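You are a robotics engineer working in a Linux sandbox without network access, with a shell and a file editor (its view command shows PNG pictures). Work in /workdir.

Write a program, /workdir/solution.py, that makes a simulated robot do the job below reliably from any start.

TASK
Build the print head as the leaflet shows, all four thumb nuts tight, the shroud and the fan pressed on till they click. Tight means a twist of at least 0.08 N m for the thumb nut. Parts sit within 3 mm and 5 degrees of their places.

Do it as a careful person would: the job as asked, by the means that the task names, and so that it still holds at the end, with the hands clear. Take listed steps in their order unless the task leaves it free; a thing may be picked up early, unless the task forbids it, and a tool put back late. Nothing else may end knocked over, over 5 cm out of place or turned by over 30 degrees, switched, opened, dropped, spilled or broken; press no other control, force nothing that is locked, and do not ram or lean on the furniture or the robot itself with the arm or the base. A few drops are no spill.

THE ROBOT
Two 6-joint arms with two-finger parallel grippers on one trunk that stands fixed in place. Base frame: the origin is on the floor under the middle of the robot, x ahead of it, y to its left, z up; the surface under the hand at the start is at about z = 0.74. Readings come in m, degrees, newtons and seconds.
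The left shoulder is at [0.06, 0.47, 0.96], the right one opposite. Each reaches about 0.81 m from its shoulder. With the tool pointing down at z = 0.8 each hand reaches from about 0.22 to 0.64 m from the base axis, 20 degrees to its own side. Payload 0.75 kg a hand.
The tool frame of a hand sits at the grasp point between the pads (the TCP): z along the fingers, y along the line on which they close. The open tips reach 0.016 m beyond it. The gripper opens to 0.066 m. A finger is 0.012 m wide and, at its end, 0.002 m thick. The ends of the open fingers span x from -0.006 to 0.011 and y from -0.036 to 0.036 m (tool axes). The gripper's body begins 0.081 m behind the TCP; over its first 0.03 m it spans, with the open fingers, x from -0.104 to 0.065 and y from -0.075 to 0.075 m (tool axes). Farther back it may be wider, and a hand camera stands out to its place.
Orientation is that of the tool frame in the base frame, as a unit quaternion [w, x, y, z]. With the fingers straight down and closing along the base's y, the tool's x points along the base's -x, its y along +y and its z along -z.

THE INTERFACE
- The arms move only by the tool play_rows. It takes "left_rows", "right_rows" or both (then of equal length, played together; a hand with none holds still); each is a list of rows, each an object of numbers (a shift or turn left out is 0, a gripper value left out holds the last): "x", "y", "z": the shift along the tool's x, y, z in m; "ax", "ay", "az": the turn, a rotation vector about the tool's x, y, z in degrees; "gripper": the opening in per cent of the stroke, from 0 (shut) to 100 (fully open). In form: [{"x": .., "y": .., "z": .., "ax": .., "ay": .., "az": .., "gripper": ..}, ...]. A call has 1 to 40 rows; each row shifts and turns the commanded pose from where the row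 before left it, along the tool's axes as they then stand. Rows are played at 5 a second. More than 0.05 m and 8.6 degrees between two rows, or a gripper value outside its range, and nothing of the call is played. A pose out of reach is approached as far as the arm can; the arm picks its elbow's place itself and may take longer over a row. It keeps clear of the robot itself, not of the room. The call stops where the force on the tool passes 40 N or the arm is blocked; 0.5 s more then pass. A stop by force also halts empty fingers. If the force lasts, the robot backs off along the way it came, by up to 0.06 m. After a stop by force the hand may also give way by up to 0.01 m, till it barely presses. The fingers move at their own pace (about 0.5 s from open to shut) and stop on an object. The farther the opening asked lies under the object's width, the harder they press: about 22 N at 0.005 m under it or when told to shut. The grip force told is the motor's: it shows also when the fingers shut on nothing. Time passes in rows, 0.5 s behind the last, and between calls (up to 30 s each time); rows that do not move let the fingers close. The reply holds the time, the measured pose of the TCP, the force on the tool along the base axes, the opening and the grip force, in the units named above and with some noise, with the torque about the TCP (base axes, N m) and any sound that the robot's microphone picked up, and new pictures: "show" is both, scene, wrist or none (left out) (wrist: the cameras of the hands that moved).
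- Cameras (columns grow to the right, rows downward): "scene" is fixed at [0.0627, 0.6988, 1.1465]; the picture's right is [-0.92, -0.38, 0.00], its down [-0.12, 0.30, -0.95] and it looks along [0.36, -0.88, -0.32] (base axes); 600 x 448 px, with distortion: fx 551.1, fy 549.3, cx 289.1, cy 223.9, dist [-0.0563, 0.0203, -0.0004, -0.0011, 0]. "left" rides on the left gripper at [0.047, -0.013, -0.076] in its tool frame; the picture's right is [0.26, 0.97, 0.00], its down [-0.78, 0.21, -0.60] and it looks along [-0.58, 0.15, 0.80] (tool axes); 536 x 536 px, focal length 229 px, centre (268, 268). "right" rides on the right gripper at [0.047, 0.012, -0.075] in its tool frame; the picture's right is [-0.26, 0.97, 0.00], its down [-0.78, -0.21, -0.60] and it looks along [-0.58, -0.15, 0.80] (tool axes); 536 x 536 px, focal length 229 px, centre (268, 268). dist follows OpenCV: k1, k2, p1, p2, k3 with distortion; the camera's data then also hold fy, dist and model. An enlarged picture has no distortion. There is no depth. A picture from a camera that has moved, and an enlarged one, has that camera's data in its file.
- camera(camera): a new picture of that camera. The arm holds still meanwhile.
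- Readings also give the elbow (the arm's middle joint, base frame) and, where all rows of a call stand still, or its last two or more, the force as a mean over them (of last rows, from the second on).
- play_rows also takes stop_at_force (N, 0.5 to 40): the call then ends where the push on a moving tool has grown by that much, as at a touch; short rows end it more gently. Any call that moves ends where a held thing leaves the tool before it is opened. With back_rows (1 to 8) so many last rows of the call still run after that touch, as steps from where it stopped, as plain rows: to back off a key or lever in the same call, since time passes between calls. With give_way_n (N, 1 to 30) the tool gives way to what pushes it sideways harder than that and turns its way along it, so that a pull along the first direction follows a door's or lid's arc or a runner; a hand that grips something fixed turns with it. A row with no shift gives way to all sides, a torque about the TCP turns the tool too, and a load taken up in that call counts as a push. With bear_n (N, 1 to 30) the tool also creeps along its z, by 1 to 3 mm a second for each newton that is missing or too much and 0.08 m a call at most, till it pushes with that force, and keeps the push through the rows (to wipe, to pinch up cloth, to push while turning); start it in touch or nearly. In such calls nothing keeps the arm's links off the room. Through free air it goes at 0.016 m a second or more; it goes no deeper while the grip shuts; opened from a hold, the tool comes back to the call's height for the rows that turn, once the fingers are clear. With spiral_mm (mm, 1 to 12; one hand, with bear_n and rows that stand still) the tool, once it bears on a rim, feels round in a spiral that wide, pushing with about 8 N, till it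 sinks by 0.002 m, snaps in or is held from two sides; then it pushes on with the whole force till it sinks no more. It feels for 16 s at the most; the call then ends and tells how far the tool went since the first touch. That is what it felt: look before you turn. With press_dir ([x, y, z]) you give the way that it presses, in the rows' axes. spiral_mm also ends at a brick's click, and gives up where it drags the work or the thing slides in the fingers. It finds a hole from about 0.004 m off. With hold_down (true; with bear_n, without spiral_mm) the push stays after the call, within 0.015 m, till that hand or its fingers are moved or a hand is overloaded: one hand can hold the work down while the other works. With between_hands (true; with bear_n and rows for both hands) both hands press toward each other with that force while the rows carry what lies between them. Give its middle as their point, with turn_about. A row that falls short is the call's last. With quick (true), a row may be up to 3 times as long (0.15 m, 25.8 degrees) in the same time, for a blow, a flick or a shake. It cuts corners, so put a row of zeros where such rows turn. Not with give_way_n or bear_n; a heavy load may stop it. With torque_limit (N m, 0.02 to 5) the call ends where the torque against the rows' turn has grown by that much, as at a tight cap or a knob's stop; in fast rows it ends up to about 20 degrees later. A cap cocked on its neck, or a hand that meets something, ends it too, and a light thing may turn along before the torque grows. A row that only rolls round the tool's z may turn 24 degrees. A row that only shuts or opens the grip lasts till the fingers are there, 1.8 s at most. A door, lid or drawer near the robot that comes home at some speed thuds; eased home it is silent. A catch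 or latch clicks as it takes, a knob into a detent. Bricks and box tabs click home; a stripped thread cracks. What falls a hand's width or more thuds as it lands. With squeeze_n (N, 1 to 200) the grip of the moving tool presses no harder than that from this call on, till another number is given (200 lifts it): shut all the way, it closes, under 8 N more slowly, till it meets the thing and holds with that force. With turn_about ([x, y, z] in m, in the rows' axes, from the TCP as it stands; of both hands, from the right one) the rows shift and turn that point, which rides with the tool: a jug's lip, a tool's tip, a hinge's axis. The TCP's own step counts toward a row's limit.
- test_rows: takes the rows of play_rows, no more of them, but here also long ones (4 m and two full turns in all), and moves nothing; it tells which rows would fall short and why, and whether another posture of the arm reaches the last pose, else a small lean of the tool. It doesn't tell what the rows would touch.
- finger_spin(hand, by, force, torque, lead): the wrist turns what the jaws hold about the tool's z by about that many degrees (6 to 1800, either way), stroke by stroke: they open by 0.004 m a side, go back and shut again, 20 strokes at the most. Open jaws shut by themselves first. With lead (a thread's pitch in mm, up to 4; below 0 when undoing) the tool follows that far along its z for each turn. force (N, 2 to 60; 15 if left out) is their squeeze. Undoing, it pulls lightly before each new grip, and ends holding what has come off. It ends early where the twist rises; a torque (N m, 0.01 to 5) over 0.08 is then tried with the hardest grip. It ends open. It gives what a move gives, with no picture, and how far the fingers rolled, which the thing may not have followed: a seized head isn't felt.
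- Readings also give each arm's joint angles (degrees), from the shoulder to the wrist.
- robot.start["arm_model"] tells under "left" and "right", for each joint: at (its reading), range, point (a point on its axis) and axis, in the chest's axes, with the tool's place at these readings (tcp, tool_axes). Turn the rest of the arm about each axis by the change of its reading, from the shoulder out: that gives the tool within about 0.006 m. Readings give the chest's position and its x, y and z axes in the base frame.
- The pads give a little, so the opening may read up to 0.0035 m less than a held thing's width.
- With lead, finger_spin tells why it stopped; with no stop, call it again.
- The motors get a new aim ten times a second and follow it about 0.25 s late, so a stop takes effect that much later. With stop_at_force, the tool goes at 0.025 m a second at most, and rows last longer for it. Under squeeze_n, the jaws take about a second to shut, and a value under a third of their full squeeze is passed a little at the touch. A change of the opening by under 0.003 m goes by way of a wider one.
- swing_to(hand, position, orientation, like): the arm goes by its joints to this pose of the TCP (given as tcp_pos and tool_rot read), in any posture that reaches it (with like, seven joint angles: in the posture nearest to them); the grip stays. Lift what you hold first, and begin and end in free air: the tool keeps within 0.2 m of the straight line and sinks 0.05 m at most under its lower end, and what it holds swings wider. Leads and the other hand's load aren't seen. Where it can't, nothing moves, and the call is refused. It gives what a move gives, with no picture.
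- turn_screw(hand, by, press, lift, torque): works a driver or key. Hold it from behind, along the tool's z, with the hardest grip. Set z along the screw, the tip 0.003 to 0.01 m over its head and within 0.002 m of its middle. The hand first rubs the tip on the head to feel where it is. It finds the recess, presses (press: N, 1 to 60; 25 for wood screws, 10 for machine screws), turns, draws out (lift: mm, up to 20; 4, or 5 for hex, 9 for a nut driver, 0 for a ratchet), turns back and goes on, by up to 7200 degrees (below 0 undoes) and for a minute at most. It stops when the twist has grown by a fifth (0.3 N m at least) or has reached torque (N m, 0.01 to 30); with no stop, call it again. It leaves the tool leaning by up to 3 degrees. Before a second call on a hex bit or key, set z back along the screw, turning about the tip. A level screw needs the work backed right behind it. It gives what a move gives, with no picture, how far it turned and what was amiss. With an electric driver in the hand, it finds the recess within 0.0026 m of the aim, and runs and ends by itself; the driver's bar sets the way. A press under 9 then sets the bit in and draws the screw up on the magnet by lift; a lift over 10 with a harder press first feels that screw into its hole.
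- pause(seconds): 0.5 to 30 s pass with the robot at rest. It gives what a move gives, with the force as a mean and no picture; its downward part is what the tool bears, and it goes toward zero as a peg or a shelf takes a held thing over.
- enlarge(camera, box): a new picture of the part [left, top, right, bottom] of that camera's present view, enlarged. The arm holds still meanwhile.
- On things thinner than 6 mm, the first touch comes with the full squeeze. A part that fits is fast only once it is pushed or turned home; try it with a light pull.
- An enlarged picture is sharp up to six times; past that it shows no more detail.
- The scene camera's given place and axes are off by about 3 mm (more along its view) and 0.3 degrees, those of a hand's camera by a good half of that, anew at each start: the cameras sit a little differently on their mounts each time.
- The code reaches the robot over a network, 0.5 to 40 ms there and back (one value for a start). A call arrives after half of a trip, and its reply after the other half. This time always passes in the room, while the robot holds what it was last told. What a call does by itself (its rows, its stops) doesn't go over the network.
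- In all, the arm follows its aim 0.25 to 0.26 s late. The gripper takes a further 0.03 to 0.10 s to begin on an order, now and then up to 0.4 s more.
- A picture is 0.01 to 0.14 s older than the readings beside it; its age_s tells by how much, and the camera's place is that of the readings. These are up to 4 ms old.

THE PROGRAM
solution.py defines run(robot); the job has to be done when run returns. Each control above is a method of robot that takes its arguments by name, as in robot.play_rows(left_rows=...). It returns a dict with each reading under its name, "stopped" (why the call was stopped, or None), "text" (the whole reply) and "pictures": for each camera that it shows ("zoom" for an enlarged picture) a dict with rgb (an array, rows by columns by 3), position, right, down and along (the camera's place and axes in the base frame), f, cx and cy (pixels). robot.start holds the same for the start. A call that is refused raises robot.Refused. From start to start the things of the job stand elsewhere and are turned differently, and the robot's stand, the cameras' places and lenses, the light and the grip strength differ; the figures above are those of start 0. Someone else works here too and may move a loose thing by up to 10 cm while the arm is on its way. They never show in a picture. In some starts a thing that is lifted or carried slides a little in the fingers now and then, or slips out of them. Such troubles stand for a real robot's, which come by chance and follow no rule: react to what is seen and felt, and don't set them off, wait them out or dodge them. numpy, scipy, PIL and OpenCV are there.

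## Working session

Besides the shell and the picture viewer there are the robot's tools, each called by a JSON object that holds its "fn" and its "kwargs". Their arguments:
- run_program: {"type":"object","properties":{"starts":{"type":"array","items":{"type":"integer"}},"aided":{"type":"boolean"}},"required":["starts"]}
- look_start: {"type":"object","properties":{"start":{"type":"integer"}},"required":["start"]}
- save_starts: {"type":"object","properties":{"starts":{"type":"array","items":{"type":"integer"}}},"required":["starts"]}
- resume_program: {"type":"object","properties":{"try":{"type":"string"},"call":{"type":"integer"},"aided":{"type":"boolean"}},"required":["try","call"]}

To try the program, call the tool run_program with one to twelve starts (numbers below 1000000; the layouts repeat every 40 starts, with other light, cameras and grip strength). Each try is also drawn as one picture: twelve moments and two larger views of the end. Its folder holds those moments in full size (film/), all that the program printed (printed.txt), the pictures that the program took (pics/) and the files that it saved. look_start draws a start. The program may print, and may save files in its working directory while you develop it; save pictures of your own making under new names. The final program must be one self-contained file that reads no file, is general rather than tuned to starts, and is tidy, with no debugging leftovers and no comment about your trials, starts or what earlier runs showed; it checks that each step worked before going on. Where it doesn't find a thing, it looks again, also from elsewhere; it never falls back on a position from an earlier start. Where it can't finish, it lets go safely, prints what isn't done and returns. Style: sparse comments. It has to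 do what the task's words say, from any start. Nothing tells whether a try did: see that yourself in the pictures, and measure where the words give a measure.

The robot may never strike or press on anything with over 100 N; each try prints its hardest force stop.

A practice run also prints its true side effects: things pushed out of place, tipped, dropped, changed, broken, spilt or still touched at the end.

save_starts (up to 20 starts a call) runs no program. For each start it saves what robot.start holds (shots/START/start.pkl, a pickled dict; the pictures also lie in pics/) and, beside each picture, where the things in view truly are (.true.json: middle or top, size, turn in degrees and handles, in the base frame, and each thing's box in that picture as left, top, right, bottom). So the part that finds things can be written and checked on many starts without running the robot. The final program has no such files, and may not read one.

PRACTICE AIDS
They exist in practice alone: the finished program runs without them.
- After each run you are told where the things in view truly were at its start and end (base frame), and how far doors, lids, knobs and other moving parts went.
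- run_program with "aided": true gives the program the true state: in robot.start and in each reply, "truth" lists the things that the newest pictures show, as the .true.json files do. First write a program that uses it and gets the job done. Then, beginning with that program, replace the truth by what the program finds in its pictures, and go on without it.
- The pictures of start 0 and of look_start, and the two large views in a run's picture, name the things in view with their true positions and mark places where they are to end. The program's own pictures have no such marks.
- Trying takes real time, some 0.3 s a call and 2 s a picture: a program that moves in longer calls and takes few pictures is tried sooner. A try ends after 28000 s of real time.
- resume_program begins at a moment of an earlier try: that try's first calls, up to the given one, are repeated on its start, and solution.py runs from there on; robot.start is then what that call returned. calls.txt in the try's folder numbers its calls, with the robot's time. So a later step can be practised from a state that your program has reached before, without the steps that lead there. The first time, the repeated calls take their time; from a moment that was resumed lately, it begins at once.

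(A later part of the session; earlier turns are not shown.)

```bash
cd /workdir; ls; ls runs src tools; wc -l src/*.py; cat src/kin.py src/shape.py
```

```text
cal0.pkl
cal12.pkl
cal5.pkl
exp1.py
exp2.py
exp3.py
fit1.pkl
o1.txt
pics
runs
shots
solution.py
src
start0
tools
view
runs:
002_start0
003_start0
004_start0
005_start0
005_start12
005_start5
006_start0
007_start0

src:
arm.py
kin.py
models.py
see.py
shape.py

tools:
an1.py
an2.py
dev.py
fit1.py
fit2.py
fit3.py
fit4.py
meas.py
mont.py
rect.py
  262 src/arm.py
  117 src/kin.py
  120 src/models.py
  182 src/see.py
  122 src/shape.py
  803 total
import numpy as np
from scipy.spatial.transform import Rotation


def rot(v):
    v = np.asarray(v, float)
    a = np.sqrt(v @ v)
    if a < 1e-12:
        return np.eye(3)
    x, y, z = v / a
    K = np.array([[0, -z, y], [z, 0, -x], [-y, x, 0]])
    return np.eye(3) + np.sin(a) * K + (1 - np.cos(a)) * K @ K


def rotvec(R):
    return Rotation.from_matrix(R).as_rotvec()


def frame(p=(0, 0, 0), R=None):
    T = np.eye(4)
    T[:3, 3] = p
    if R is not None:
        T[:3, :3] = R
    return T


def inv(T):
    return frame(-T[:3, :3].T @ T[:3, 3], T[:3, :3].T)


def apply(T, pts):
    return np.asarray(pts, float) @ T[:3, :3].T + T[:3, 3]


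def gap(A, B):
    return np.r_[A[:3, 3] - B[:3, 3], rotvec(A[:3, :3] @ B[:3, :3].T)]


class Chain:
    def __init__(self, start, side):
        m = start['arm_model'][side]
        self.used = [0, 1, 3, 4, 5, 6]
        chest = np.array(start['chest position'])
        self.q0 = np.radians(m['at'])[self.used]
        self.limits = np.radians(m['range'])[self.used]
        self.points = np.array(m['point'])[self.used] + chest
        self.axes = np.array(m['axis'])[self.used]
        self.axes /= np.linalg.norm(self.axes, axis=1)[:, None]
        self.home = frame(m['tcp'] + chest, Rotation.from_matrix(np.array(m['tool_axes']).T).as_matrix())

    def links(self, q):
        T, points, axes = np.eye(4), [], []
        for p, a, d in zip(self.points, self.axes, q - self.q0):
            points.append(apply(T, p))
            axes.append(T[:3, :3] @ a)
            R = rot(a * d)
            T = T @ frame(p - R @ p, R)
        return T @ self.home, np.array(points), np.array(axes)

    def fk(self, q):
        return self.links(q)[0]

    def jacobian(self, q):
        T, points, axes = self.links(q)
        return T, np.vstack([np.cross(axes, T[:3, 3] - points).T, axes.T])

    def ik(self, goal, q):
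        q = q.copy()
        for _ in range(40):
            T, J = self.jacobian(q)
            e = gap(goal, T)
            if np.abs(e).max() < 1e-6:
                break
            step = np.linalg.solve(J.T @ J + 1e-6 * np.eye(6), J.T @ e)
            q += step * min(1, 0.3 / np.abs(step).max())
        return q

    def closed_ik(self, goal, margin):
        """The elbow-up posture with an unrolled forearm; None where the wrist is out of reach."""
        S, E, W = self.points[[1, 2, 4]]
        upper, fore = np.linalg.norm(E - S), np.linalg.norm(W - E)
        to = goal[:3, 3] - goal[:3, 2] * np.linalg.norm(self.home[:3, 3] - W) - S
        if not 0.2 < np.linalg.norm(to) < upper + fore - 0.004 - margin:
            return None

        def angles(v):
            d = np.linalg.norm(v)
            lift = np.arcsin(v[2] / d) + np.arccos((upper ** 2 + d * d - fore ** 2) / (2 * upper * d))
            return np.array([np.arctan2(v[1], v[0]) * self.axes[0, 2], -lift, -np.arccos((upper ** 2 + fore ** 2 - d * d) / (2 * upper * fore))])

        q = self.q0.copy()
        q[:3] += angles(to) - angles(W - S)
        q[3] = 0
        T, _, axes = self.links(q)
        for j, k in ((4, 2), (5, 0)):
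            a, b = (v - axes[j] * (v @ axes[j]) for v in (T[:3, k], goal[:3, k]))
            q[j] += np.arctan2(axes[j] @ np.cross(a, b), a @ b)
            T, _, axes = self.links(q)
        q = self.ik(goal, q)
        return q if np.abs(gap(goal, self.fk(q))).max() < 1e-4 else None

    def read(self, reply, side):
        """Joint angles from a reply, sharpened by the finer readings of the TCP and the elbow."""
        coarse = np.radians(reply[side + '_joint angles'])[self.used]
        T, points, axes = self.links(coarse)
        J = np.vstack([np.cross(axes, T[:3, 3] - points).T, axes.T])
        elbow = np.cross(axes, points[2] - points).T * (np.arange(6) < 2)
        w = np.r_[[1 / 1e-4] * 3, [1 / 2e-3] * 3, [1 / 1.5e-4] * 3, [1 / 2e-3] * 6]
        A = np.vstack([J, elbow, np.eye(6)]) * w[:, None]
        b = np.r_[gap(read_pose(reply, side), T), reply[side + '_elbow'] - points[2], np.zeros(6)] * w
        return coarse + np.linalg.lstsq(A, b, rcond=None)[0]


def read_pose(reply, side):
    w, x, y, z = reply[side + '_tool_rot']
    return frame(reply[side + '_tcp_pos'], Rotation.from_quat([x, y, z, w]).as_matrix())

import cv2
from scipy.spatial import ConvexHull


class Shape:
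    """Convex solids (mm) with points along their edges, for matching against pictures."""

    def __init__(self, step=1.5):
        self.step, self.solids, self.rows, self.colours = step, [], [], []

    def line(self, a, b, n1, n2, sharp=True, weight=1.0):
        length = np.linalg.norm(b - a)
        count = max(1, round(length / self.step))
        for t in (np.arange(count) + 0.5) / count:
            self.rows.append(np.r_[a + t * (b - a), (b - a) / length, n1, n2, sharp, weight, len(self.solids)])

    def solid(self, corners, weight=1.0, inner=1.0):
        corners = np.array(corners, float)
        hull = ConvexHull(corners)
        planes, face = np.unique(hull.equations.round(4) + 0.0, axis=0, return_inverse=True)
        face = face.ravel()
        for i, others in enumerate(hull.neighbors if weight else []):
            for k, j in enumerate(others):
                n1, n2 = planes[face[i], :3], planes[face[j], :3]
                if i < j and n1 @ n2 < 0.9995:
                    a, b = corners[np.delete(hull.simplices[i], k)]
                    self.line(a, b, n1, n2, inner * (n1 @ n2 < 0.85), weight)
        centre = corners.mean(0)
        self.solids.append((planes, centre, np.linalg.norm(corners - centre, axis=1).max(), corners[hull.vertices]))

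    def prism(self, outline, z0, z1, **kw):
        self.solid([(x, y, z) for x, y in outline for z in (z0, z1)], **kw)

    def box(self, x0, x1, y0, y1, z0, z1, **kw):
        self.prism([(x0, y0), (x1, y0), (x1, y1), (x0, y1)], z0, z1, **kw)

    def lathe(self, profile, at=(0, 0), sides=24, axis='z', **kw):
        pts = np.array([(*p, h) for r, h in profile for p in circle(r, at, sides)])
        self.solid(pts if axis == 'z' else pts[:, [0, 2, 1]], **kw)

    def mark(self, outline, z, weight=1.0):
        pts = np.array([(x, y, z) for x, y in outline], float)
        up = np.array([0, 0, 1.0])
        for a, b in zip(pts, np.roll(pts, 1, 0)):
            self.line(a, b, up, up, True, weight)
            for row in self.rows[-max(1, round(np.linalg.norm(b - a) / self.step)):]:
                row[-1] = -1

    def done(self):
        rows = np.array(self.rows)
        for k, (planes, *_) in enumerate(self.solids):
            depth = (rows[:, :3] @ planes[:, :3].T + planes[:, 3]).max(1)
            rows = rows[(depth > 0.05) | (rows[:, -1] == k) | (rows[:, -1] < 0)]
        self.pts, self.dirs, self.n1, self.n2 = rows[:, :3] / 1000, rows[:, 3:6], rows[:, 6:9], rows[:, 9:12]
        self.sharp, self.weight = rows[:, 12], rows[:, 13]
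        self.solids = [(p * [1, 1, 1, 0.001], c / 1000, r / 1000, v / 1000) for p, c, r, v in self.solids]
        return self.measured()

    @staticmethod
    def joined(pieces):
        s = Shape()
        s.pts = np.vstack([apply(T, p.pts) for p, T in pieces])
        s.dirs, s.n1, s.n2 = (np.vstack([getattr(p, k) @ T[:3, :3].T for p, T in pieces]) for k in ('dirs', 'n1', 'n2'))
        s.sharp, s.weight = (np.concatenate([getattr(p, k) for p, _ in pieces]) for k in ('sharp', 'weight'))
        s.solids = [(planes @ inv(T), apply(T, c), r, apply(T, v)) for p, T in pieces for planes, c, r, v in p.solids]
        s.colours = [(name, apply(T, np.array(at) / 1000) * 1000) for p, T in pieces for name, at in p.colours]
        return s.measured()

    def measured(self):
        self.corners = np.vstack([s[3] for s in self.solids])
        self.centre = (self.corners.min(0) + self.corners.max(0)) / 2
        self.radius = np.linalg.norm(self.corners - self.centre, axis=1).max()
        return self

    def hides(self, eye, pts, margin=0.0):
        """Which of the points lie behind this shape, seen from the eye (both in its frame)."""
        hidden = np.zeros(len(pts), bool)
        rays = pts - eye
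        length = np.linalg.norm(rays, axis=1)
        rays = rays / length[:, None]
        for planes, centre, radius, _ in self.solids:
            c = centre - eye
            near = np.flatnonzero(~hidden & (c @ c - (rays @ c) ** 2 < (radius + abs(margin)) ** 2))
            if len(near):
                slope = rays[near] @ planes[:, :3].T
                with np.errstate(divide='ignore', invalid='ignore'):
                    t = (margin - planes[:, 3] - planes[:, :3] @ eye) / slope
                enter = np.where(slope < 0, t, 0).max(1)
                leave = np.where(slope > 0, t, np.inf).min(1)
                hidden[near] = enter < np.minimum(leave, length[near] - max(2 * margin, 0))
        return hidden

    def distance(self, pts, within=0.02):
        """A lower bound of the distance from the nearest of the points to this shape."""
        least = within
        for planes, centre, radius, _ in self.solids:
            near = pts[((pts - centre) ** 2).sum(1) < (radius + within) ** 2]
            if len(near):
                least = min(least, (near @ planes[:, :3].T + planes[:, 3]).max(1).min())
        return least


def clearance(a, Ta, b, Tb, within=0.02):
    M = inv(Ta) @ Tb
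    if np.linalg.norm(apply(M, b.centre) - a.centre) > a.radius + b.radius + within:
        return within
    return min(a.distance(apply(M, b.pts), within), b.distance(apply(inv(M), a.pts), within))


def circle(r, at=(0, 0), sides=24):
    a = np.arange(sides) * 2 * np.pi / sides
    r = r * (1 + (np.pi / sides) ** 2 / 2 * (sides > 8))
    return np.c_[at[0] + r * np.cos(a), at[1] + r * np.sin(a)]


def rounded(x0, x1, y0, y1, r):
    out = []
    for k, (x, y) in enumerate([(x1 - r, y1 - r), (x0 + r, y1 - r), (x0 + r, y0 + r), (x1 - r, y0 + r)]):
        a = (k + np.linspace(0, 1, 5)) * np.pi / 2
        out += list(np.c_[x + r * np.cos(a), y + r * np.sin(a)])
    return out
```

```bash
cd /workdir; cat src/models.py src/see.py
```

```text
POSTS = np.array([(-40, 30), (40, 30), (-40, -30), (40, -30)])
POST_TOP = 0.0383


def plate_shape():
    s = Shape(2.5)
    s.prism(rounded(-54, 54, -44, 44, 5.8), 0, 3, inner=0.3)
    s.box(-16, 16, 34.5, 43, 3, 11.7)
    for at in POSTS:
        s.lathe([(2.5, 3), (2.5, 36.8), (1.2, POST_TOP * 1000)], at, 12, inner=0)
    s.colours = [('dark', [(x, y, 3) for x in (-45, -20, 0, 20, 45) for y in (-35, -12, 12)]),
                 ('red', [(x, 39, 11.7) for x in (-10, 0, 10)])]
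    return s


def spacer_shape(radius, sides, colour):
    s = Shape(1.5)
    s.lathe([(radius, 0), (radius, 9)], sides=sides)
    s.mark(circle(2.8), 9, 0.7)
    s.colours = [(colour, [(*p, 9) for p in circle(4.5, sides=8)])]
    return s


def wheel_shape():
    s = Shape(2)
    s.lathe([(9.9, 0), (12, 2.2), (12, 7.8), (9.9, 10)], inner=0)
    s.mark(circle(8), 10)
    s.mark(circle(3.1), 10, 0.4)
    s.colours = [('dark', [(*p, 9.5) for p in circle(10.2, sides=8)]), ('grey', [(*p, 10) for p in circle(5.6, sides=8)])]
    return s


def nut_shape():
    s = Shape(2)
    s.lathe([(9.7, 0), (9.7, 10)], weight=0.6)
    s.mark(circle(4.3), 10, 1.5)
    s.colours = [('blue', [(*p, 10) for p in circle(7, sides=8)])]
    return s


def mount_shape():
    s = Shape(2.5)
    s.prism(rounded(-52, 52, 20, 40, 3), 0, 4, inner=0.4)
    s.prism(rounded(-52, 52, -40, -20, 3), 0, 4, inner=0.4)
    s.box(-23, 23, -22, 22, 0, 4, inner=0.4)
    for at in POSTS:
        s.mark(circle(2.9, at, 16), 4)
    rail = [(11.3, 4), (14.7, 4), (11.3, 12.8), (14.7, 12.8), (12.3, 14.5), (13.7, 14.5)]
    for k in (-1, 1):
        s.solid([(k * x, y, z) for y in (-8, 19) for x, z in rail], weight=0.3, inner=0.5)
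        s.solid([(k * x, y, z) for z, d in ((4, 0), (23, 0), (25.4, 1.2))
                 for x in (6.2 + d, 16.8) for y in (24 + d, 29 - d)], weight=0.3)
    s.box(-6.2, 6.2, 24, 29, 4, 9, weight=0)
    s.colours = [('orange', [(x, y, 4) for x in (-48, -28, 0, 28, 48) for y in (-34, -25, 35)] + [(19, 0, 4), (-19, 0, 4)])]
    return s


def hotend_shape():
    s = Shape(2)
    s.box(-11, 11, -10.8, 15, 0, 22, inner=0.3, weight=0.6)
    s.solid([(x * (10 - 0.8 * (i != 0)), -20.75 + y * (6.25 - 0.8 * (i != 1)), 11 + z * (7.5 - 0.8 * (i != 2)))
             for x in (-1, 1) for y in (-1, 1) for z in (-1, 1) for i in range(3)], inner=0)
    for r0, r1, y0, y1, weight, inner in [(0.5, 2.6, -34, -31.2, 0.5, 0), (3.8, 3.8, -31.2, -27, 0.5, 0), (8, 8, 15, 20.2, 0.5, 0.3),
                                          (6, 6, 20.2, 26.2, 0.5, 0), (8, 8, 26.2, 30, 0.7, 0.3), (3.2, 3.2, 30, 34, 1, 0)]:
        s.lathe([(r0, y0), (r1, y1)], (0, 11), 16, 'y', weight=weight, inner=inner)
    s.colours = [('red', [(x, y, 18.5) for x in (-6, 0, 6) for y in (-23, -19)]),
                 ('grey', [(x, y, 22) for x in (-6, 0, 6) for y in (-6, 2, 10)])]
    return s


def shroud_shape():
    s = Shape(2.5)
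    s.box(-23, 23, -23, 23, 23, 26, inner=0.5)
    s.mark(circle(14, sides=32), 26)
    for k in (-1, 1):
        s.box(k * 15, k * 20, -23, 23, 0, 23, inner=0.4)
        for j in (-1, 1):
            s.box(k * 20.6, k * 23, j * 12.3, j * 23, 26, 31, inner=0.3)
            s.box(k * 12.3, k * 23, j * 20.6, j * 23, 26, 31, inner=0.3)
    s.colours = [('teal', [(*p, 26) for p in circle(18, sides=12)])]
    return s


def fan_shape():
    s = Shape(2.5)
    s.prism(rounded(-20, 20, -20, 20, 3), 0, 10, inner=0.4)
    s.mark(circle(9, sides=32), 10)
    s.mark(circle(18.4, sides=32), 10, 0.3)
    for k in (-1, 1):
        for j in (-1, 1):
            s.mark(circle(1.6, (16 * k, 16 * j), 10), 10, 0.3)
    s.colours = [('dark', [(*p, 10) for p in circle(16, sides=12)]), ('light', [(*p, 10) for p in circle(5, sides=6)])]
    return s


def finger_shape(k):
    s = Shape(2)
    tip = [(x, y, 16) for x in (-1.3, 8.5) for y in (0.2, 2.3)]
    root = [(21.4, 4.8, -40), (-19.7, 4.8, -40), (21.1, 22, -40), (-18, 22, -40)]
    s.solid([(x, k * y, z) for x, y, z in tip + root], inner=0)
    bow = [(21, -40), (29, -47), (31.5, -54), (30, -61), (24, -68), (21, -95), (-26, -95), (-26, -57), (-19, -40)]
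    s.solid([(x, k * y, z) for x, z in bow for y in (4.5 - (z + 40) * 0.08, 25)], weight=0)
    return s


def palm_shape():
    s = Shape(8)
    s.box(-30, 30, -75, 75, -200, -81)
    s.box(25, 65, -28, 28, -111, -66)
    s.box(-112, -25, -28, 28, -165, -81)
    return s


SHAPES = {name: s.done() for name, s in {
    'plate': plate_shape(), 'round': spacer_shape(6, 24, 'grey'), 'hex': spacer_shape(6.9, 6, 'brass'),
    'wheel': wheel_shape(), 'nut': nut_shape(), 'mount': mount_shape(), 'hotend': hotend_shape(),
    'shroud': shroud_shape(), 'fan': fan_shape(), 'finger+': finger_shape(1), 'finger-': finger_shape(-1),
    'palm': palm_shape()}.items()}


def woodiness(rgb):
    r, g, b = np.moveaxis(rgb.astype(np.float32) + 1, -1, 0)
    return (r > 60) & (r < 252) & (g / r > 0.66) & (g / r < 0.97) & (b / g > 0.5) & (b / g < 0.88)


class View:
    """One picture, with the camera's pose T in the frame that bodies are given in."""

    def __init__(self, pic, T, wood=None):
        self.rgb, self.T, self.maps = pic['rgb'], T, {}
        self.f, self.c = pic['f'], np.array([pic['cx'], pic['cy']]) - 0.5
        self.size = np.array(self.rgb.shape[1::-1])
        small = self.rgb[::4, ::4]
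        mask = woodiness(small)
        if wood is None:
            wood = np.median(small[mask], axis=0) if mask.sum() > 200 else np.array([170.0, 140, 100])
        level = np.median(small[mask][:, 1]) if mask.sum() > 500 else wood[1]
        self.wood = wood * level / wood[1]
        self.norm = cv2.GaussianBlur(self.rgb.astype(np.float32), (0, 0), 0.7) / self.wood.astype(np.float32)
        self.feature = cv2.transform(self.norm, np.float32([[0.25, 0.3, 0.15], [1.3, -1.3, 0], [0, 0.8, -0.8]]))

    def project(self, pts):
        c = (pts - self.T[:3, 3]) @ self.T[:3, :3]
        return c[..., :2] / np.maximum(c[..., 2:], 1e-4) * self.f + self.c, c

    def ray(self, uv):
        uv = np.asarray(uv, float)
        return np.concatenate([(uv - self.c) / self.f, np.ones(uv.shape[:-1] + (1,))], -1) @ self.T[:3, :3].T

    def on_plane(self, uv, z):
        d = self.ray(uv)
        return self.T[:3, 3] + d * (z - self.T[2, 3]) / d[..., 2:]

    def sample(self, image, uv):
        uv = uv.astype(np.float32)
        return cv2.remap(image, uv[..., 0], uv[..., 1], cv2.INTER_LINEAR, borderMode=cv2.BORDER_REPLICATE)

    def open_to(self, pts, blockers, border=3):
        uv, c = self.project(pts)
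        ok = (c[:, 2] > 0.02) & (uv > border).all(1) & (uv < self.size - 1 - border).all(1)
        for shape, T, margin in blockers:
            if ok.any():
                Ti = inv(T)
                ok[ok] = ~shape.hides(apply(Ti, self.T[:3, 3]), apply(Ti, pts[ok]), margin)
        return ok

    def edges(self, shape, T, blockers=(), limit=400):
        """The edge points of a shape that show in this picture, with their weights."""
        eye = apply(inv(T), self.T[:3, 3])
        look = eye - shape.pts
        f1, f2 = (look * shape.n1).sum(1) > 0, (look * shape.n2).sum(1) > 0
        weight = shape.weight * np.where(f1 != f2, 1, shape.sharp * f1)
        idx = np.flatnonzero(weight > 0)
        idx = idx[self.open_to(apply(T, shape.pts[idx]), [(shape, T, -0.00012), *blockers])]
        if len(idx) > limit:
            idx = idx[np.linspace(0, len(idx) - 1, limit).astype(int)]
        return idx, weight[idx]

    def normals(self, shape, T, idx):
        pts = apply(T, shape.pts[idx])
        uv, c = self.project(pts)
        t = self.project(pts + shape.dirs[idx] @ T[:3, :3].T * 1e-4)[0] - uv
        t /= np.linalg.norm(t, axis=1)[:, None] + 1e-12
        return pts, uv, c, np.c_[-t[:, 1], t[:, 0]]

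    def nearest_edge(self, uv, n, reach):
        """Offset along each normal to the likeliest edge, and its strength."""
        k = int(np.ceil(reach)) + 2
        d = np.arange(-k, k + 1)
        line = uv[:, None] + d[None, :, None] * n[:, None]
        side = (n[:, ::-1] * [1, -1])[:, None]
        a, b, c = (self.sample(self.feature, line + s * side) for s in (-1, 0, 1))
        mean = (a + b + c) / 3
        g = np.linalg.norm(mean[:, 2:] - mean[:, :-2], axis=2) / 2
        along = np.linalg.norm(c - a, axis=2)[:, 2:-2] / 2
        mid = g[:, 1:-1]
        peak = (mid >= g[:, :-2]) & (mid > g[:, 2:]) & (mid > along)
        score = peak * mid / (mid + 0.06) * np.exp(-(d[2:-2] / reach) ** 2)
        j, i = score.argmax(1), np.arange(len(uv))
        lo, top, hi = g[i, j], g[i, j + 1], g[i, j + 2]
        shift = np.clip(0.5 * (lo - hi) / np.minimum(lo - 2 * top + hi, -1e-9), -0.5, 0.5)
        return d[2:-2][j] + shift, top * peak[i, j]

    def responses(self, blur):
        if blur in self.maps:
            return self.maps[blur]
        gx, gy = (cv2.Sobel(self.feature, cv2.CV_32F, *d, ksize=3) / 8 for d in ((1, 0), (0, 1)))
        xx, xy, yy = (gx * gx).sum(2), (gx * gy).sum(2), (gy * gy).sum(2)
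        total = xx + yy
        strength = total / (total + 0.025 ** 2) / (total + 1e-9)
        maps = []
        for a in np.arange(8) * np.pi / 8:
            fit = np.maximum((xx - yy) * np.float32(np.cos(2 * a)) + 2 * xy * np.float32(np.sin(2 * a)), 0) * strength
            maps.append(cv2.GaussianBlur(fit, (0, 0), blur))
        self.maps[blur] = np.array(maps)
        return self.maps[blur]


def search(view, shape, poses, reach, blockers=(), blur=1.0):
    """Slide each pose over the picture by up to reach pixels; gives (score, pose index, pixel shift), best first."""
    maps = np.pad(view.responses(blur), ((0, 0), (reach, reach), (reach, reach)))
    found = []
    for k, T in enumerate(poses):
        idx, w = view.edges(shape, T, blockers, 140)
        if len(idx) < 10:
            continue
        _, uv, _, n = view.normals(shape, T, idx)
        bins = np.round(np.arctan2(n[:, 1], n[:, 0]) * 8 / np.pi).astype(int) % 8
        total = np.zeros((2 * reach + 1,) * 2, np.float32)
        for (u, v), b, wi in zip(np.round(uv).astype(int), bins, w):
            total += np.float32(wi) * maps[b, v:v + 2 * reach + 1, u:u + 2 * reach + 1]
        _, best, _, at = cv2.minMaxLoc(total)
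        found.append((best / w.sum(), k, np.array(at) - reach))
    return sorted(found, key=lambda f: -f[0])


class Body:
    """A shape at a pose, with the covariance of that pose (shift and turn about its origin)."""

    def __init__(self, shape, T, cov, blockers=()):
        self.shape, self.T, self.prior, self.blockers = shape, T.copy(), T.copy(), blockers
        self.root = np.linalg.cholesky(cov + 1e-12 * np.eye(6))
        self.score, self.count = 0.0, 0


def spread(sigma, T=np.eye(4)):
    B = np.kron(np.eye(2), T[:3, :3]) * sigma
    return B @ B.T


def edge_terms(view, shape, T, idx, weight, reach):
    """Residuals (px), their weights, and their slopes for a shift and a turn of the shape about its origin."""
    pts, uv, c, n = view.normals(shape, T, idx)
    offset, strength = view.nearest_edge(uv, n, reach)
    g = np.c_[n, -(n * c[:, :2]).sum(1) / c[:, 2]] * view.f / c[:, 2:] @ view.T[:3, :3].T
    w = weight * strength ** 2 / (strength ** 2 + 0.02 ** 2)
    return offset, w, np.c_[g, np.cross(pts - T[:3, 3], g)]


def refine(view, body, reaches=(5, 4, 3, 2, 2)):
    """Fit a body to the picture's edges; body.score is the share of them that is found."""
    for step, reach in enumerate(reaches):
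        if step in (0, 2):
            idx, weight = view.edges(body.shape, body.T, body.blockers)
        body.count = len(idx)
        if len(idx) < 8:
            body.score = 0.0
            return body
        r, w, slopes = edge_terms(view, body.shape, body.T, idx, weight, reach)
        J, pull = slopes @ body.root, np.linalg.solve(body.root, gap(body.prior, body.T))
        x = np.zeros(6)
        for scale in (reach, reach / 2, reach / 3):
            robust = w / (1 + ((r - J @ x) / scale) ** 2) ** 2
            x = np.linalg.solve(J.T @ (J * robust[:, None]) + np.eye(6), J.T @ (robust * r) + pull)
        d = body.root @ x
        body.T = frame(body.T[:3, 3] + d[:3], rot(d[3:]) @ body.T[:3, :3])
        r = r - J @ x
    body.score = float((w * np.exp(-(r / (1 + view.f / 900)) ** 2)).sum() / weight.sum())
    body.info, body.pull = slopes.T @ (slopes * robust[:, None]), slopes.T @ (robust * r)
    body.surprise = float((np.linalg.solve(body.root, gap(body.T, body.prior)) ** 2).sum())
    return body


def locate(view, shape, T, cov, blockers=(), turns=(0,)):
    """The best fit of a shape near the pose T."""
    centre = apply(T, shape.centre)
    uv, c = view.project(centre)
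    sway = np.sqrt(np.linalg.eigvalsh(cov[:3, :3])[-1]) * view.f / max(c[2], 0.05)
    starts = [T]
    if sway > 1.2 or len(turns) > 1:
        poses = [T @ frame(R=rot([0, 0, a])) for a in turns]
        found = search(view, shape, poses, int(np.clip(3 * sway + 2, 4, 60)), blockers, 1 + view.f / 900)
        for _, k, shift in found[:3]:
            starts.append(frame(view.ray(uv + shift) * c[2] + view.T[:3, 3] - centre) @ poses[k])
    fits = []
    for start in starts:
        body = Body(shape, T, cov, blockers)
        body.T = start
        fits.append(refine(view, body))
    return max(fits, key=lambda b: b.score and b.score - 0.003 * b.surprise)
```

```bash
cd /workdir; cat src/arm.py tools/dev.py tools/mont.py; cat solution.py
```

```text
TABLE = 0.74
STROKE = 0.066
DOWN = np.diag([-1.0, 1, -1])
UP = np.array([0, 0, 1.0])


def shifted(T, d):
    return frame(d) @ T


def turned(yaw):
    return frame(R=rot([0, 0, yaw]))


def heading(T):
    return np.arctan2(T[1, 0], T[0, 0])


def hand_parts(T, width):
    return [(SHAPES['finger+'], T @ frame([0, width / 2, 0])), (SHAPES['finger-'], T @ frame([0, -width / 2, 0]))]


class Filter:
    """A Kalman filter over the errors of both arms and the places of the parts."""

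    def __init__(self):
        self.x, self.P = np.zeros(0), np.zeros((0, 0))

    def add(self, mean, sigma):
        n = len(self.x)
        self.x = np.r_[self.x, mean]
        self.P = np.pad(self.P, (0, len(mean)))
        self.P[n:, n:] = np.diag(np.square(sigma))
        return slice(n, len(self.x))

    def reset(self, at, mean, sigma):
        self.x[at], self.P[at], self.P[:, at] = mean, 0, 0
        self.loosen(at, sigma)

    def loosen(self, at, sigma):
        self.P[at, at] += np.diag(np.square(sigma))

    def fade(self, at, keep, sigma):
        self.x[at] *= keep
        self.P[at] *= keep
        self.P[:, at] *= keep
        self.loosen(at, sigma * np.sqrt(1 - keep ** 2))

    def update(self, H, info, pull):
        PH = self.P @ H.T
        K = PH @ np.linalg.inv(np.eye(len(H)) + info @ H @ PH)
        self.x += K @ pull
        self.P -= K @ info @ PH.T
        self.P = (self.P + self.P.T) / 2


class Arm:
    """One arm: where its hand truly is, and moves that make up for the joints' friction."""

    SLACK = np.radians([0.12, 1.08, 0.28, 0.2, 0.22, 0.15])
    SAG = np.radians([0, -1.3, -0.6, 0, 0.1, 0])
    LOCAL = np.r_[[0.0009] * 3, [0.004] * 3]

    def __init__(self, robot, side, filt):
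        self.robot, self.side, self.filt = robot, side, filt
        self.chain = Chain(robot.start, side)
        self.sign = 1 if side == 'left' else -1
        self.shoulder = self.chain.points[1]
        self.reply, self.q = robot.start, self.chain.read(robot.start, side)
        self.slack, self.q_seen = np.zeros(6), self.q
        self.q_mid = self.chain.ik(frame([0.42, 0.18 * self.sign, TABLE + 0.06], rot([0, 0, -0.7 * self.sign]) @ DOWN), self.q)
        self.mid, self.J_mid = self.chain.jacobian(self.q_mid)
        self.offsets = filt.add(np.zeros(6), np.radians([0.7, 0.7, 1.2, 2.5, 2.5, 3]))
        self.shift = filt.add(np.zeros(3), [0.004] * 3)
        self.mounting = filt.add(np.zeros(6), [0.0008] * 3 + [0.003] * 3)
        self.local = filt.add(np.zeros(6), self.LOCAL)
        pic = robot.start['pictures'][side]
        axes = Rotation.from_matrix(np.array([pic['right'], pic['down'], pic['along']]).T).as_matrix()
        self.eye = inv(read_pose(robot.start, side)) @ frame(pic['position'], axes)
        self.wood, self.held, self.parked = None, None, False

    @property
    def width(self):
        return self.reply[self.side + '_grip_width']

    @property
    def force(self):
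        return np.array(self.reply.get(self.side + '_mean force', self.reply[self.side + '_force']))

    def model(self):
        x = self.filt.x
        dq, local, mount = x[self.offsets], x[self.local], x[self.mounting]
        shift = x[self.shift] + local[:3] + self.mid[:3, 3] - self.chain.fk(self.q_mid + dq)[:3, 3]
        return dq, shift, rot(local[3:]), frame(mount[:3], rot(mount[3:]))

    def pose(self, q=None):
        dq, shift, R, mount = self.model()
        T = self.chain.fk((self.q if q is None else q) + dq)
        return frame(T[:3, 3] + shift, R @ T[:3, :3]) @ mount

    def slopes(self, point):
        """How the hand's true pose, taken at a point, changes with the filter's state."""
        T, J = self.chain.jacobian(self.q + self.filt.x[self.offsets])
        H = np.zeros((6, len(self.filt.x)))
        H[:, self.offsets] = J
        H[:3, self.offsets] -= self.J_mid[:3]
        H[:3, self.shift] = np.eye(3)
        H[:, self.mounting] = np.kron(np.eye(2), T[:3, :3])
        H[:, self.local] = np.eye(6)
        H[:3] += np.cross(H[3:].T, point - T[:3, 3]).T
        return H

    def solve(self, goal, margin=0.0):
        """Joint readings that bring the hand to a true pose, or None."""
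        dq, shift, R, mount = self.model()
        T = goal @ inv(mount)
        q = self.chain.closed_ik(frame(T[:3, 3] - shift, R.T @ T[:3, :3]), margin)
        if q is None:
            return None
        q = q - dq
        q[5] = (q[5] + np.pi) % (2 * np.pi) - np.pi
        room = np.minimum(q - self.chain.limits[:, 0], self.chain.limits[:, 1] - q)
        return q if room.min() > 0.03 + 10 * margin else None

    def take(self, reply, sent=None):
        q = self.chain.read(reply, self.side)
        moved = q - self.q
        slack = self.slack + (0 if sent is None else sent) - moved
        slid = np.abs(moved) > np.radians(0.5)
        way = moved if sent is None else slack
        slack = np.where(slid, np.sign(way) * np.minimum(np.abs(way), self.SLACK), slack)
        self.slack = np.clip(slack, -self.SLACK - 0.006, self.SLACK + 0.006)
        self.reply, self.q = reply, q
        return reply

    def play(self, rows, **kw):
        return self.robot.play_rows(**{self.side + '_rows': rows}, **kw)

    def follow(self, path, grip=None, **kw):
        """Go through joint readings, one to a row; each joint is led by its dead band."""
        slack, last = self.slack.copy(), self.q
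        aims = [self.q + self.SAG + slack]
        for q in path:
            going = np.abs(q - last) > np.radians(0.03)
            slack = np.where(going, np.sign(q - last) * self.SLACK, slack)
            last = np.where(going, q, last)
            aims.append(last + self.SAG + slack)
        rows, ends = [], []
        for a, b in zip(aims, aims[1:]):
            e = gap(self.chain.fk(b), self.chain.fk(a))
            n = int(max(np.linalg.norm(e[:3]) / 0.046, np.linalg.norm(e[3:]) / 0.145)) + 1
            for i in range(n):
                p, q = a + (b - a) * i / n, a + (b - a) * (i + 1) / n
                D = inv(self.chain.fk(p)) @ self.chain.fk(q)
                rows.append(dict(zip(('x', 'y', 'z', 'ax', 'ay', 'az'), np.r_[D[:3, 3], np.degrees(rotvec(D[:3, :3]))].tolist())))
                ends.append(q)
        if grip is not None:
            rows[0]['gripper'] = float(np.clip(grip / STROKE * 100, 0, 100))
        aim = aims[0]
        for i in range(0, len(rows), 40):
            reply = self.play(rows[i:i + 40], **kw)
            end = ends[min(i + 40, len(rows)) - 1]
            self.take(reply, None if reply['stopped'] else end - aim)
            aim = end
            if reply['stopped']:
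                print('  STOP', self.side, reply['stopped'])  #DBG
                break
        self.parked = False
        return not reply['stopped']

    def line(self, goal, step=0.015, start=None):
        """Joint readings along a straight line to a true pose."""
        start = self.pose() if start is None else start
        e = gap(goal, start)
        n = int(max(np.linalg.norm(e[:3]) / step, np.linalg.norm(e[3:]) / 0.12)) + 1
        path = [self.solve(frame(start[:3, 3] + e[:3] * t, rot(e[3:] * t) @ start[:3, :3])) for t in np.arange(1, n + 1) / n]
        return [q for q in path if q is not None]

    def move(self, goal, step=0.015, **kw):
        path = self.line(goal, step)
        return bool(path) and self.follow(path, **kw)

    def miss(self, goal, point):
        now = self.pose()
        return np.r_[apply(goal, point) - apply(now, point), gap(goal, now)[3:]]

    def nudge(self, goal, point, **kw):
        """One small correction; the point's place counts for more than the hand's lean."""
        T, J = self.chain.jacobian(self.q)
        J[:3] += np.cross(J[3:].T, T[:3, :3] @ point).T
        w = np.r_[1 / 2e-4, 1 / 2e-4, 1 / 4e-4, 1 / 0.008, 1 / 0.008, 1 / 0.003]
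        A = np.vstack([J * w[:, None], np.diag([250, 150, 100, 100, 100, 60])])
        dq = np.linalg.lstsq(A, np.r_[self.miss(goal, point) * w, np.zeros(6)], rcond=None)[0]
        return self.follow([self.q + dq], **kw)

    def settle(self, goal, point, across=0.0007, height=0.001, lean=0.02, tries=6):
        for _ in range(tries):
            e = self.miss(goal, point)
            print('    settle', (e * [1e3, 1e3, 1e3, 57.3, 57.3, 57.3]).round(2))  #DBG
            if np.hypot(*e[:2]) < across and abs(e[2]) < height and np.abs(e[3:]).max() < lean:
                return True
            if np.abs(e[:3]).max() > 0.003 or np.abs(e[3:]).max() > lean:
                self.move(goal)
            else:
                self.nudge(goal, point)
        return False

    def jaws(self, width, rows=1, **kw):
        return self.take(self.play([{'gripper': float(np.clip(width / STROKE * 100, 0, 100))}] * rows, **kw), np.zeros(6))

    def picture(self, box=None):
        if box is None:
            pic = self.reply.get('pictures', {}).get(self.side) or self.robot.camera(camera=self.side)['pictures'][self.side]
        else:
            pic = self.robot.enlarge(camera=self.side, box=[int(v) for v in box])['pictures']['zoom']
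        e = gap(self.chain.fk(self.q), self.chain.fk(self.q_seen))
        keep = np.exp(-np.linalg.norm(e[:3]) / 0.15 - np.linalg.norm(e[3:]) / 2 - 0.01)
        self.filt.fade(self.local, keep, self.LOCAL)
        self.q_seen = self.q
        view = View(pic, self.pose() @ self.eye, self.wood)
        if self.wood is None and box is None:
            self.wood = view.wood
        return view

    def box_around(self, points, least=80):
        """A square of the hand's picture that holds points given in the hand's frame."""
        c = apply(inv(self.eye), points)
        pic = self.robot.start['pictures'][self.side]
        uv = c[:, :2] / c[:, 2:] * pic['f'] + [pic['cx'], pic['cy']]
        size = np.array(pic['rgb'].shape[1::-1])
        half = min(max(least / 2, np.ptp(uv, axis=0).max() / 2 + 10), size.min() / 2)
        mid = np.clip((uv.min(0) + uv.max(0)) / 2, half, size - half)
        return np.r_[mid - half, mid + half]

    def blockers(self, T=None, margin=0.001):
        T = self.pose() if T is None else T
        out = [(shape, F, margin) for shape, F in hand_parts(T, self.width)]
        if self.held:
            out.append((self.held.shape, T @ self.held.grip, 0.0015))
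        return out

    def fit_fingers(self, views):
        """Find how the camera truly sits to the fingers, from pictures of the open hand."""
        tips = Shape.joined([(shape, T) for shape, T in hand_parts(np.eye(4), STROKE)])
        tips.weight = tips.weight * (tips.pts[:, 2] > -0.025)
        fits = []
        for view in views:
            T, view.T = view.T, self.eye
            tries = []
            for z in (-0.004, 0, 0.004):
                for x, y in ((0, 0), (0.002, 0), (-0.002, 0), (0, 0.002), (0, -0.002)):
                    body = Body(tips, np.eye(4), spread([0.003] * 3 + [0.001] * 3))
                    body.T = frame([x - z / 2, y, z])
                    tries.append(refine(view, body))
            fits.append(max(tries, key=lambda b: b.score))
            view.T = T
        best = max(b.score for b in fits)
        error = np.median([gap(b.T, np.eye(4)) for b in fits if b.score > best - 0.1], axis=0)
        print('fingers', self.side, [round(b.score, 2) for b in fits], (np.array([b.T[:3, 3] for b in fits]) * 1000).round(1).tolist())  #DBG
        self.eye = inv(frame(error[:3], rot(error[3:]))) @ self.eye

import sys,pickle,json,os
sys.path.insert(0,'/workdir/tools')
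from mont import mont
for _m in ('kin','shape','models','see','arm'): exec(open(f'/workdir/src/{_m}.py').read())
np.set_printoptions(precision=2,suppress=True,linewidth=200)
def camT(c): 
    return frame(c['position'],Rotation.from_matrix(np.array([c['right'],c['down'],c['along']]).T).as_matrix())
def load(dirn,d):
    p=dict(d['pic']); p['rgb']=cv2.imread(dirn+'/'+d['file'])[...,::-1].copy(); return p
def draw(view,bodies,scale=1,gamma=1,im=None):
    if im is None:
        im=cv2.resize((255*(view.rgb[...,::-1]/255.)**gamma).astype(np.uint8),None,fx=scale,fy=scale,interpolation=cv2.INTER_CUBIC)
    for b in bodies:
        idx,w=view.edges(b.shape,b.T,b.blockers,2000)
        if not len(idx): continue
        _,uv,_,n=view.normals(b.shape,b.T,idx)
        for (u,v) in (uv+.5)*scale-.5: cv2.circle(im,(int(u*16),int(v*16)),14,(255,0,255),-1,cv2.LINE_AA,4)
    return im
NAMES={'carriage plate':'plate','round spacer':'round','hex spacer':'hex','carriage wheel':'wheel','thumb nut':'nut','hot end mount':'mount','hot end':'hotend','fan shroud':'shroud','hot end fan':'fan'}
def truth(s):
    th={}
    for c in ['scene','left','right']:
        for t in json.load(open(f'/workdir/shots/{s}/pics/000_{c}.true.json'))['things']:
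            th[tuple(t['centre'])]=(NAMES[t['name']],frame([*t['centre'][:2],.74],rot([0,0,np.radians(t['yaw'])])))
    return list(th.values())
CAM={'left':frame([.0469,-.0127,-.076],Rotation.from_matrix(np.array([[.2552,.9669,-.0003],[-.7756,.2046,-.5971],[-.5773,.1526,.8021]]).T).as_matrix()),
     'right':frame([.0474,.0126,-.0752],Rotation.from_matrix(np.array([[-.257,.9664,-.0001],[-.7753,-.2062,-.5969],[-.577,-.1533,.8023]]).T).as_matrix())}
def fingers(S,tool,w,m=.001):
    return [(S['finger+'],tool@frame([0,w/2,0]),m),(S['finger-'],tool@frame([0,-w/2,0]),m)]
import sys, cv2, numpy as np
def mont(files,out,cols=3,w=500):
    ims=[]
    for f in files:
        im=cv2.imread(f) if isinstance(f,str) else f
        s=w/im.shape[1]; im=cv2.resize(im,(w,int(im.shape[0]*s)),interpolation=cv2.INTER_AREA if s<1 else cv2.INTER_CUBIC)
        if isinstance(f,str): cv2.putText(im,f.split('/')[-1][:-4],(3,14),0,0.45,(0,255,255),1)
        ims.append(im)
    h=max(i.shape[0] for i in ims)
    rows=(len(ims)+cols-1)//cols
    M=np.zeros((rows*h,cols*w,3),np.uint8)
    for k,im in enumerate(ims):
        M[k//cols*h:k//cols*h+im.shape[0],k%cols*w:k%cols*w+w]=im
    cv2.imwrite(out,M)
if __name__=='__main__':
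    mont(sys.argv[4:],sys.argv[1],int(sys.argv[2]),int(sys.argv[3]))
import numpy as np
from scipy.spatial.transform import Rotation


def rot(v):
    v = np.asarray(v, float)
    a = np.sqrt(v @ v)
    if a < 1e-12:
        return np.eye(3)
    x, y, z = v / a
    K = np.array([[0, -z, y], [z, 0, -x], [-y, x, 0]])
    return np.eye(3) + np.sin(a) * K + (1 - np.cos(a)) * K @ K


def rotvec(R):
    return Rotation.from_matrix(R).as_rotvec()


def frame(p=(0, 0, 0), R=None):
    T = np.eye(4)
    T[:3, 3] = p
    if R is not None:
        T[:3, :3] = R
    return T


def inv(T):
    return frame(-T[:3, :3].T @ T[:3, 3], T[:3, :3].T)


def apply(T, pts):
    return np.asarray(pts, float) @ T[:3, :3].T + T[:3, 3]


def gap(A, B):
    return np.r_[A[:3, 3] - B[:3, 3], rotvec(A[:3, :3] @ B[:3, :3].T)]


class Chain:
    def __init__(self, start, side):
        m = start['arm_model'][side]
        self.used = [0, 1, 3, 4, 5, 6]
        chest = np.array(start['chest position'])
        self.q0 = np.radians(m['at'])[self.used]
        self.limits = np.radians(m['range'])[self.used]
        self.points = np.array(m['point'])[self.used] + chest
        self.axes = np.array(m['axis'])[self.used]
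        self.axes /= np.linalg.norm(self.axes, axis=1)[:, None]
        self.home = frame(m['tcp'] + chest, Rotation.from_matrix(np.array(m['tool_axes']).T).as_matrix())

    def links(self, q):
        T, points, axes = np.eye(4), [], []
        for p, a, d in zip(self.points, self.axes, q - self.q0):
            points.append(apply(T, p))
            axes.append(T[:3, :3] @ a)
            R = rot(a * d)
            T = T @ frame(p - R @ p, R)
        return T @ self.home, np.array(points), np.array(axes)

    def fk(self, q):
        return self.links(q)[0]

    def jacobian(self, q):
        T, points, axes = self.links(q)
        return T, np.vstack([np.cross(axes, T[:3, 3] - points).T, axes.T])

    def ik(self, goal, q):
        q = q.copy()
        for _ in range(40):
            T, J = self.jacobian(q)
            e = gap(goal, T)
            if np.abs(e).max() < 1e-6:
                break
            step = np.linalg.solve(J.T @ J + 1e-6 * np.eye(6), J.T @ e)
            q += step * min(1, 0.3 / np.abs(step).max())
        return q

    def read(self, reply, side):
        """Joint angles from a reply, sharpened by the finer readings of the TCP and the elbow."""
        coarse = np.radians(reply[side + '_joint angles'])[self.used]
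        T, points, axes = self.links(coarse)
        J = np.vstack([np.cross(axes, T[:3, 3] - points).T, axes.T])
        elbow = np.cross(axes, points[2] - points).T * (np.arange(6) < 2)
        w = np.r_[[1 / 1e-4] * 3, [1 / 2e-3] * 3, [1 / 1.5e-4] * 3, [1 / 2e-3] * 6]
        A = np.vstack([J, elbow, np.eye(6)]) * w[:, None]
        b = np.r_[gap(read_pose(reply, side), T), reply[side + '_elbow'] - points[2], np.zeros(6)] * w
        return coarse + np.linalg.lstsq(A, b, rcond=None)[0]


def read_pose(reply, side):
    w, x, y, z = reply[side + '_tool_rot']
    return frame(reply[side + '_tcp_pos'], Rotation.from_quat([x, y, z, w]).as_matrix())

import pickle
def tool(yaw,tilt=0.):
    return rot([0,0,yaw])@rot([0,-tilt,0])@np.diag([-1.,1,-1])
def run(robot):
    log=[]; rng=np.random.default_rng(1)
    def swing(h,T):
        x,y,z,w=Rotation.from_matrix(T[:3,:3]).as_quat()
        return robot.swing_to(hand=h,position=T[:3,3].tolist(),orientation=[w,x,y,z])
    swing('left',frame([0.33,0.42,0.98],tool(0)))
    h='right'; c=Chain(robot.start,h); T=frame([0.33,-.02,0.84],tool(1.0))
    r=swing(h,T); st={'q':c.ik(T,c.read(r,h))}
    def step(dq,n,tag,hold=0):
        rows=[]
        for i in range(n):
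            q=st['q']+np.radians(dq)/n; D=inv(c.fk(st['q']))@c.fk(q); st['q']=q
            rows.append(dict(zip(('x','y','z','ax','ay','az'),np.r_[D[:3,3],np.degrees(rotvec(D[:3,:3]))].tolist())))
        r=robot.play_rows(right_rows=rows+[{'x':0}]*hold)
        log.append((tag,np.degrees(st['q']),np.degrees(c.read(r,h)),r[h+'_force']))
    u=np.array([1,1,-1,1,1,1.]); B=np.array([.3,2,.8,.3,.5,.5])
    step(u*(B+1),3,'pre')
    for i in range(16): step(u*.05,1,'fine')
    for i in range(3): step(u*0,1,'wait')
    step(-u*(B+1),3,'pre')
    for i in range(16): step(-u*.05,1,'fine')
    for n in(1,3,8):
        for k in range(3):
            for sg in(1,-1):
                step(sg*u*(B+1),n,'rev%d'%n)
                for j in range(2): step(sg*u*.4,n,'on%d'%n)
    pickle.dump(log,open('log.pkl','wb'))
```

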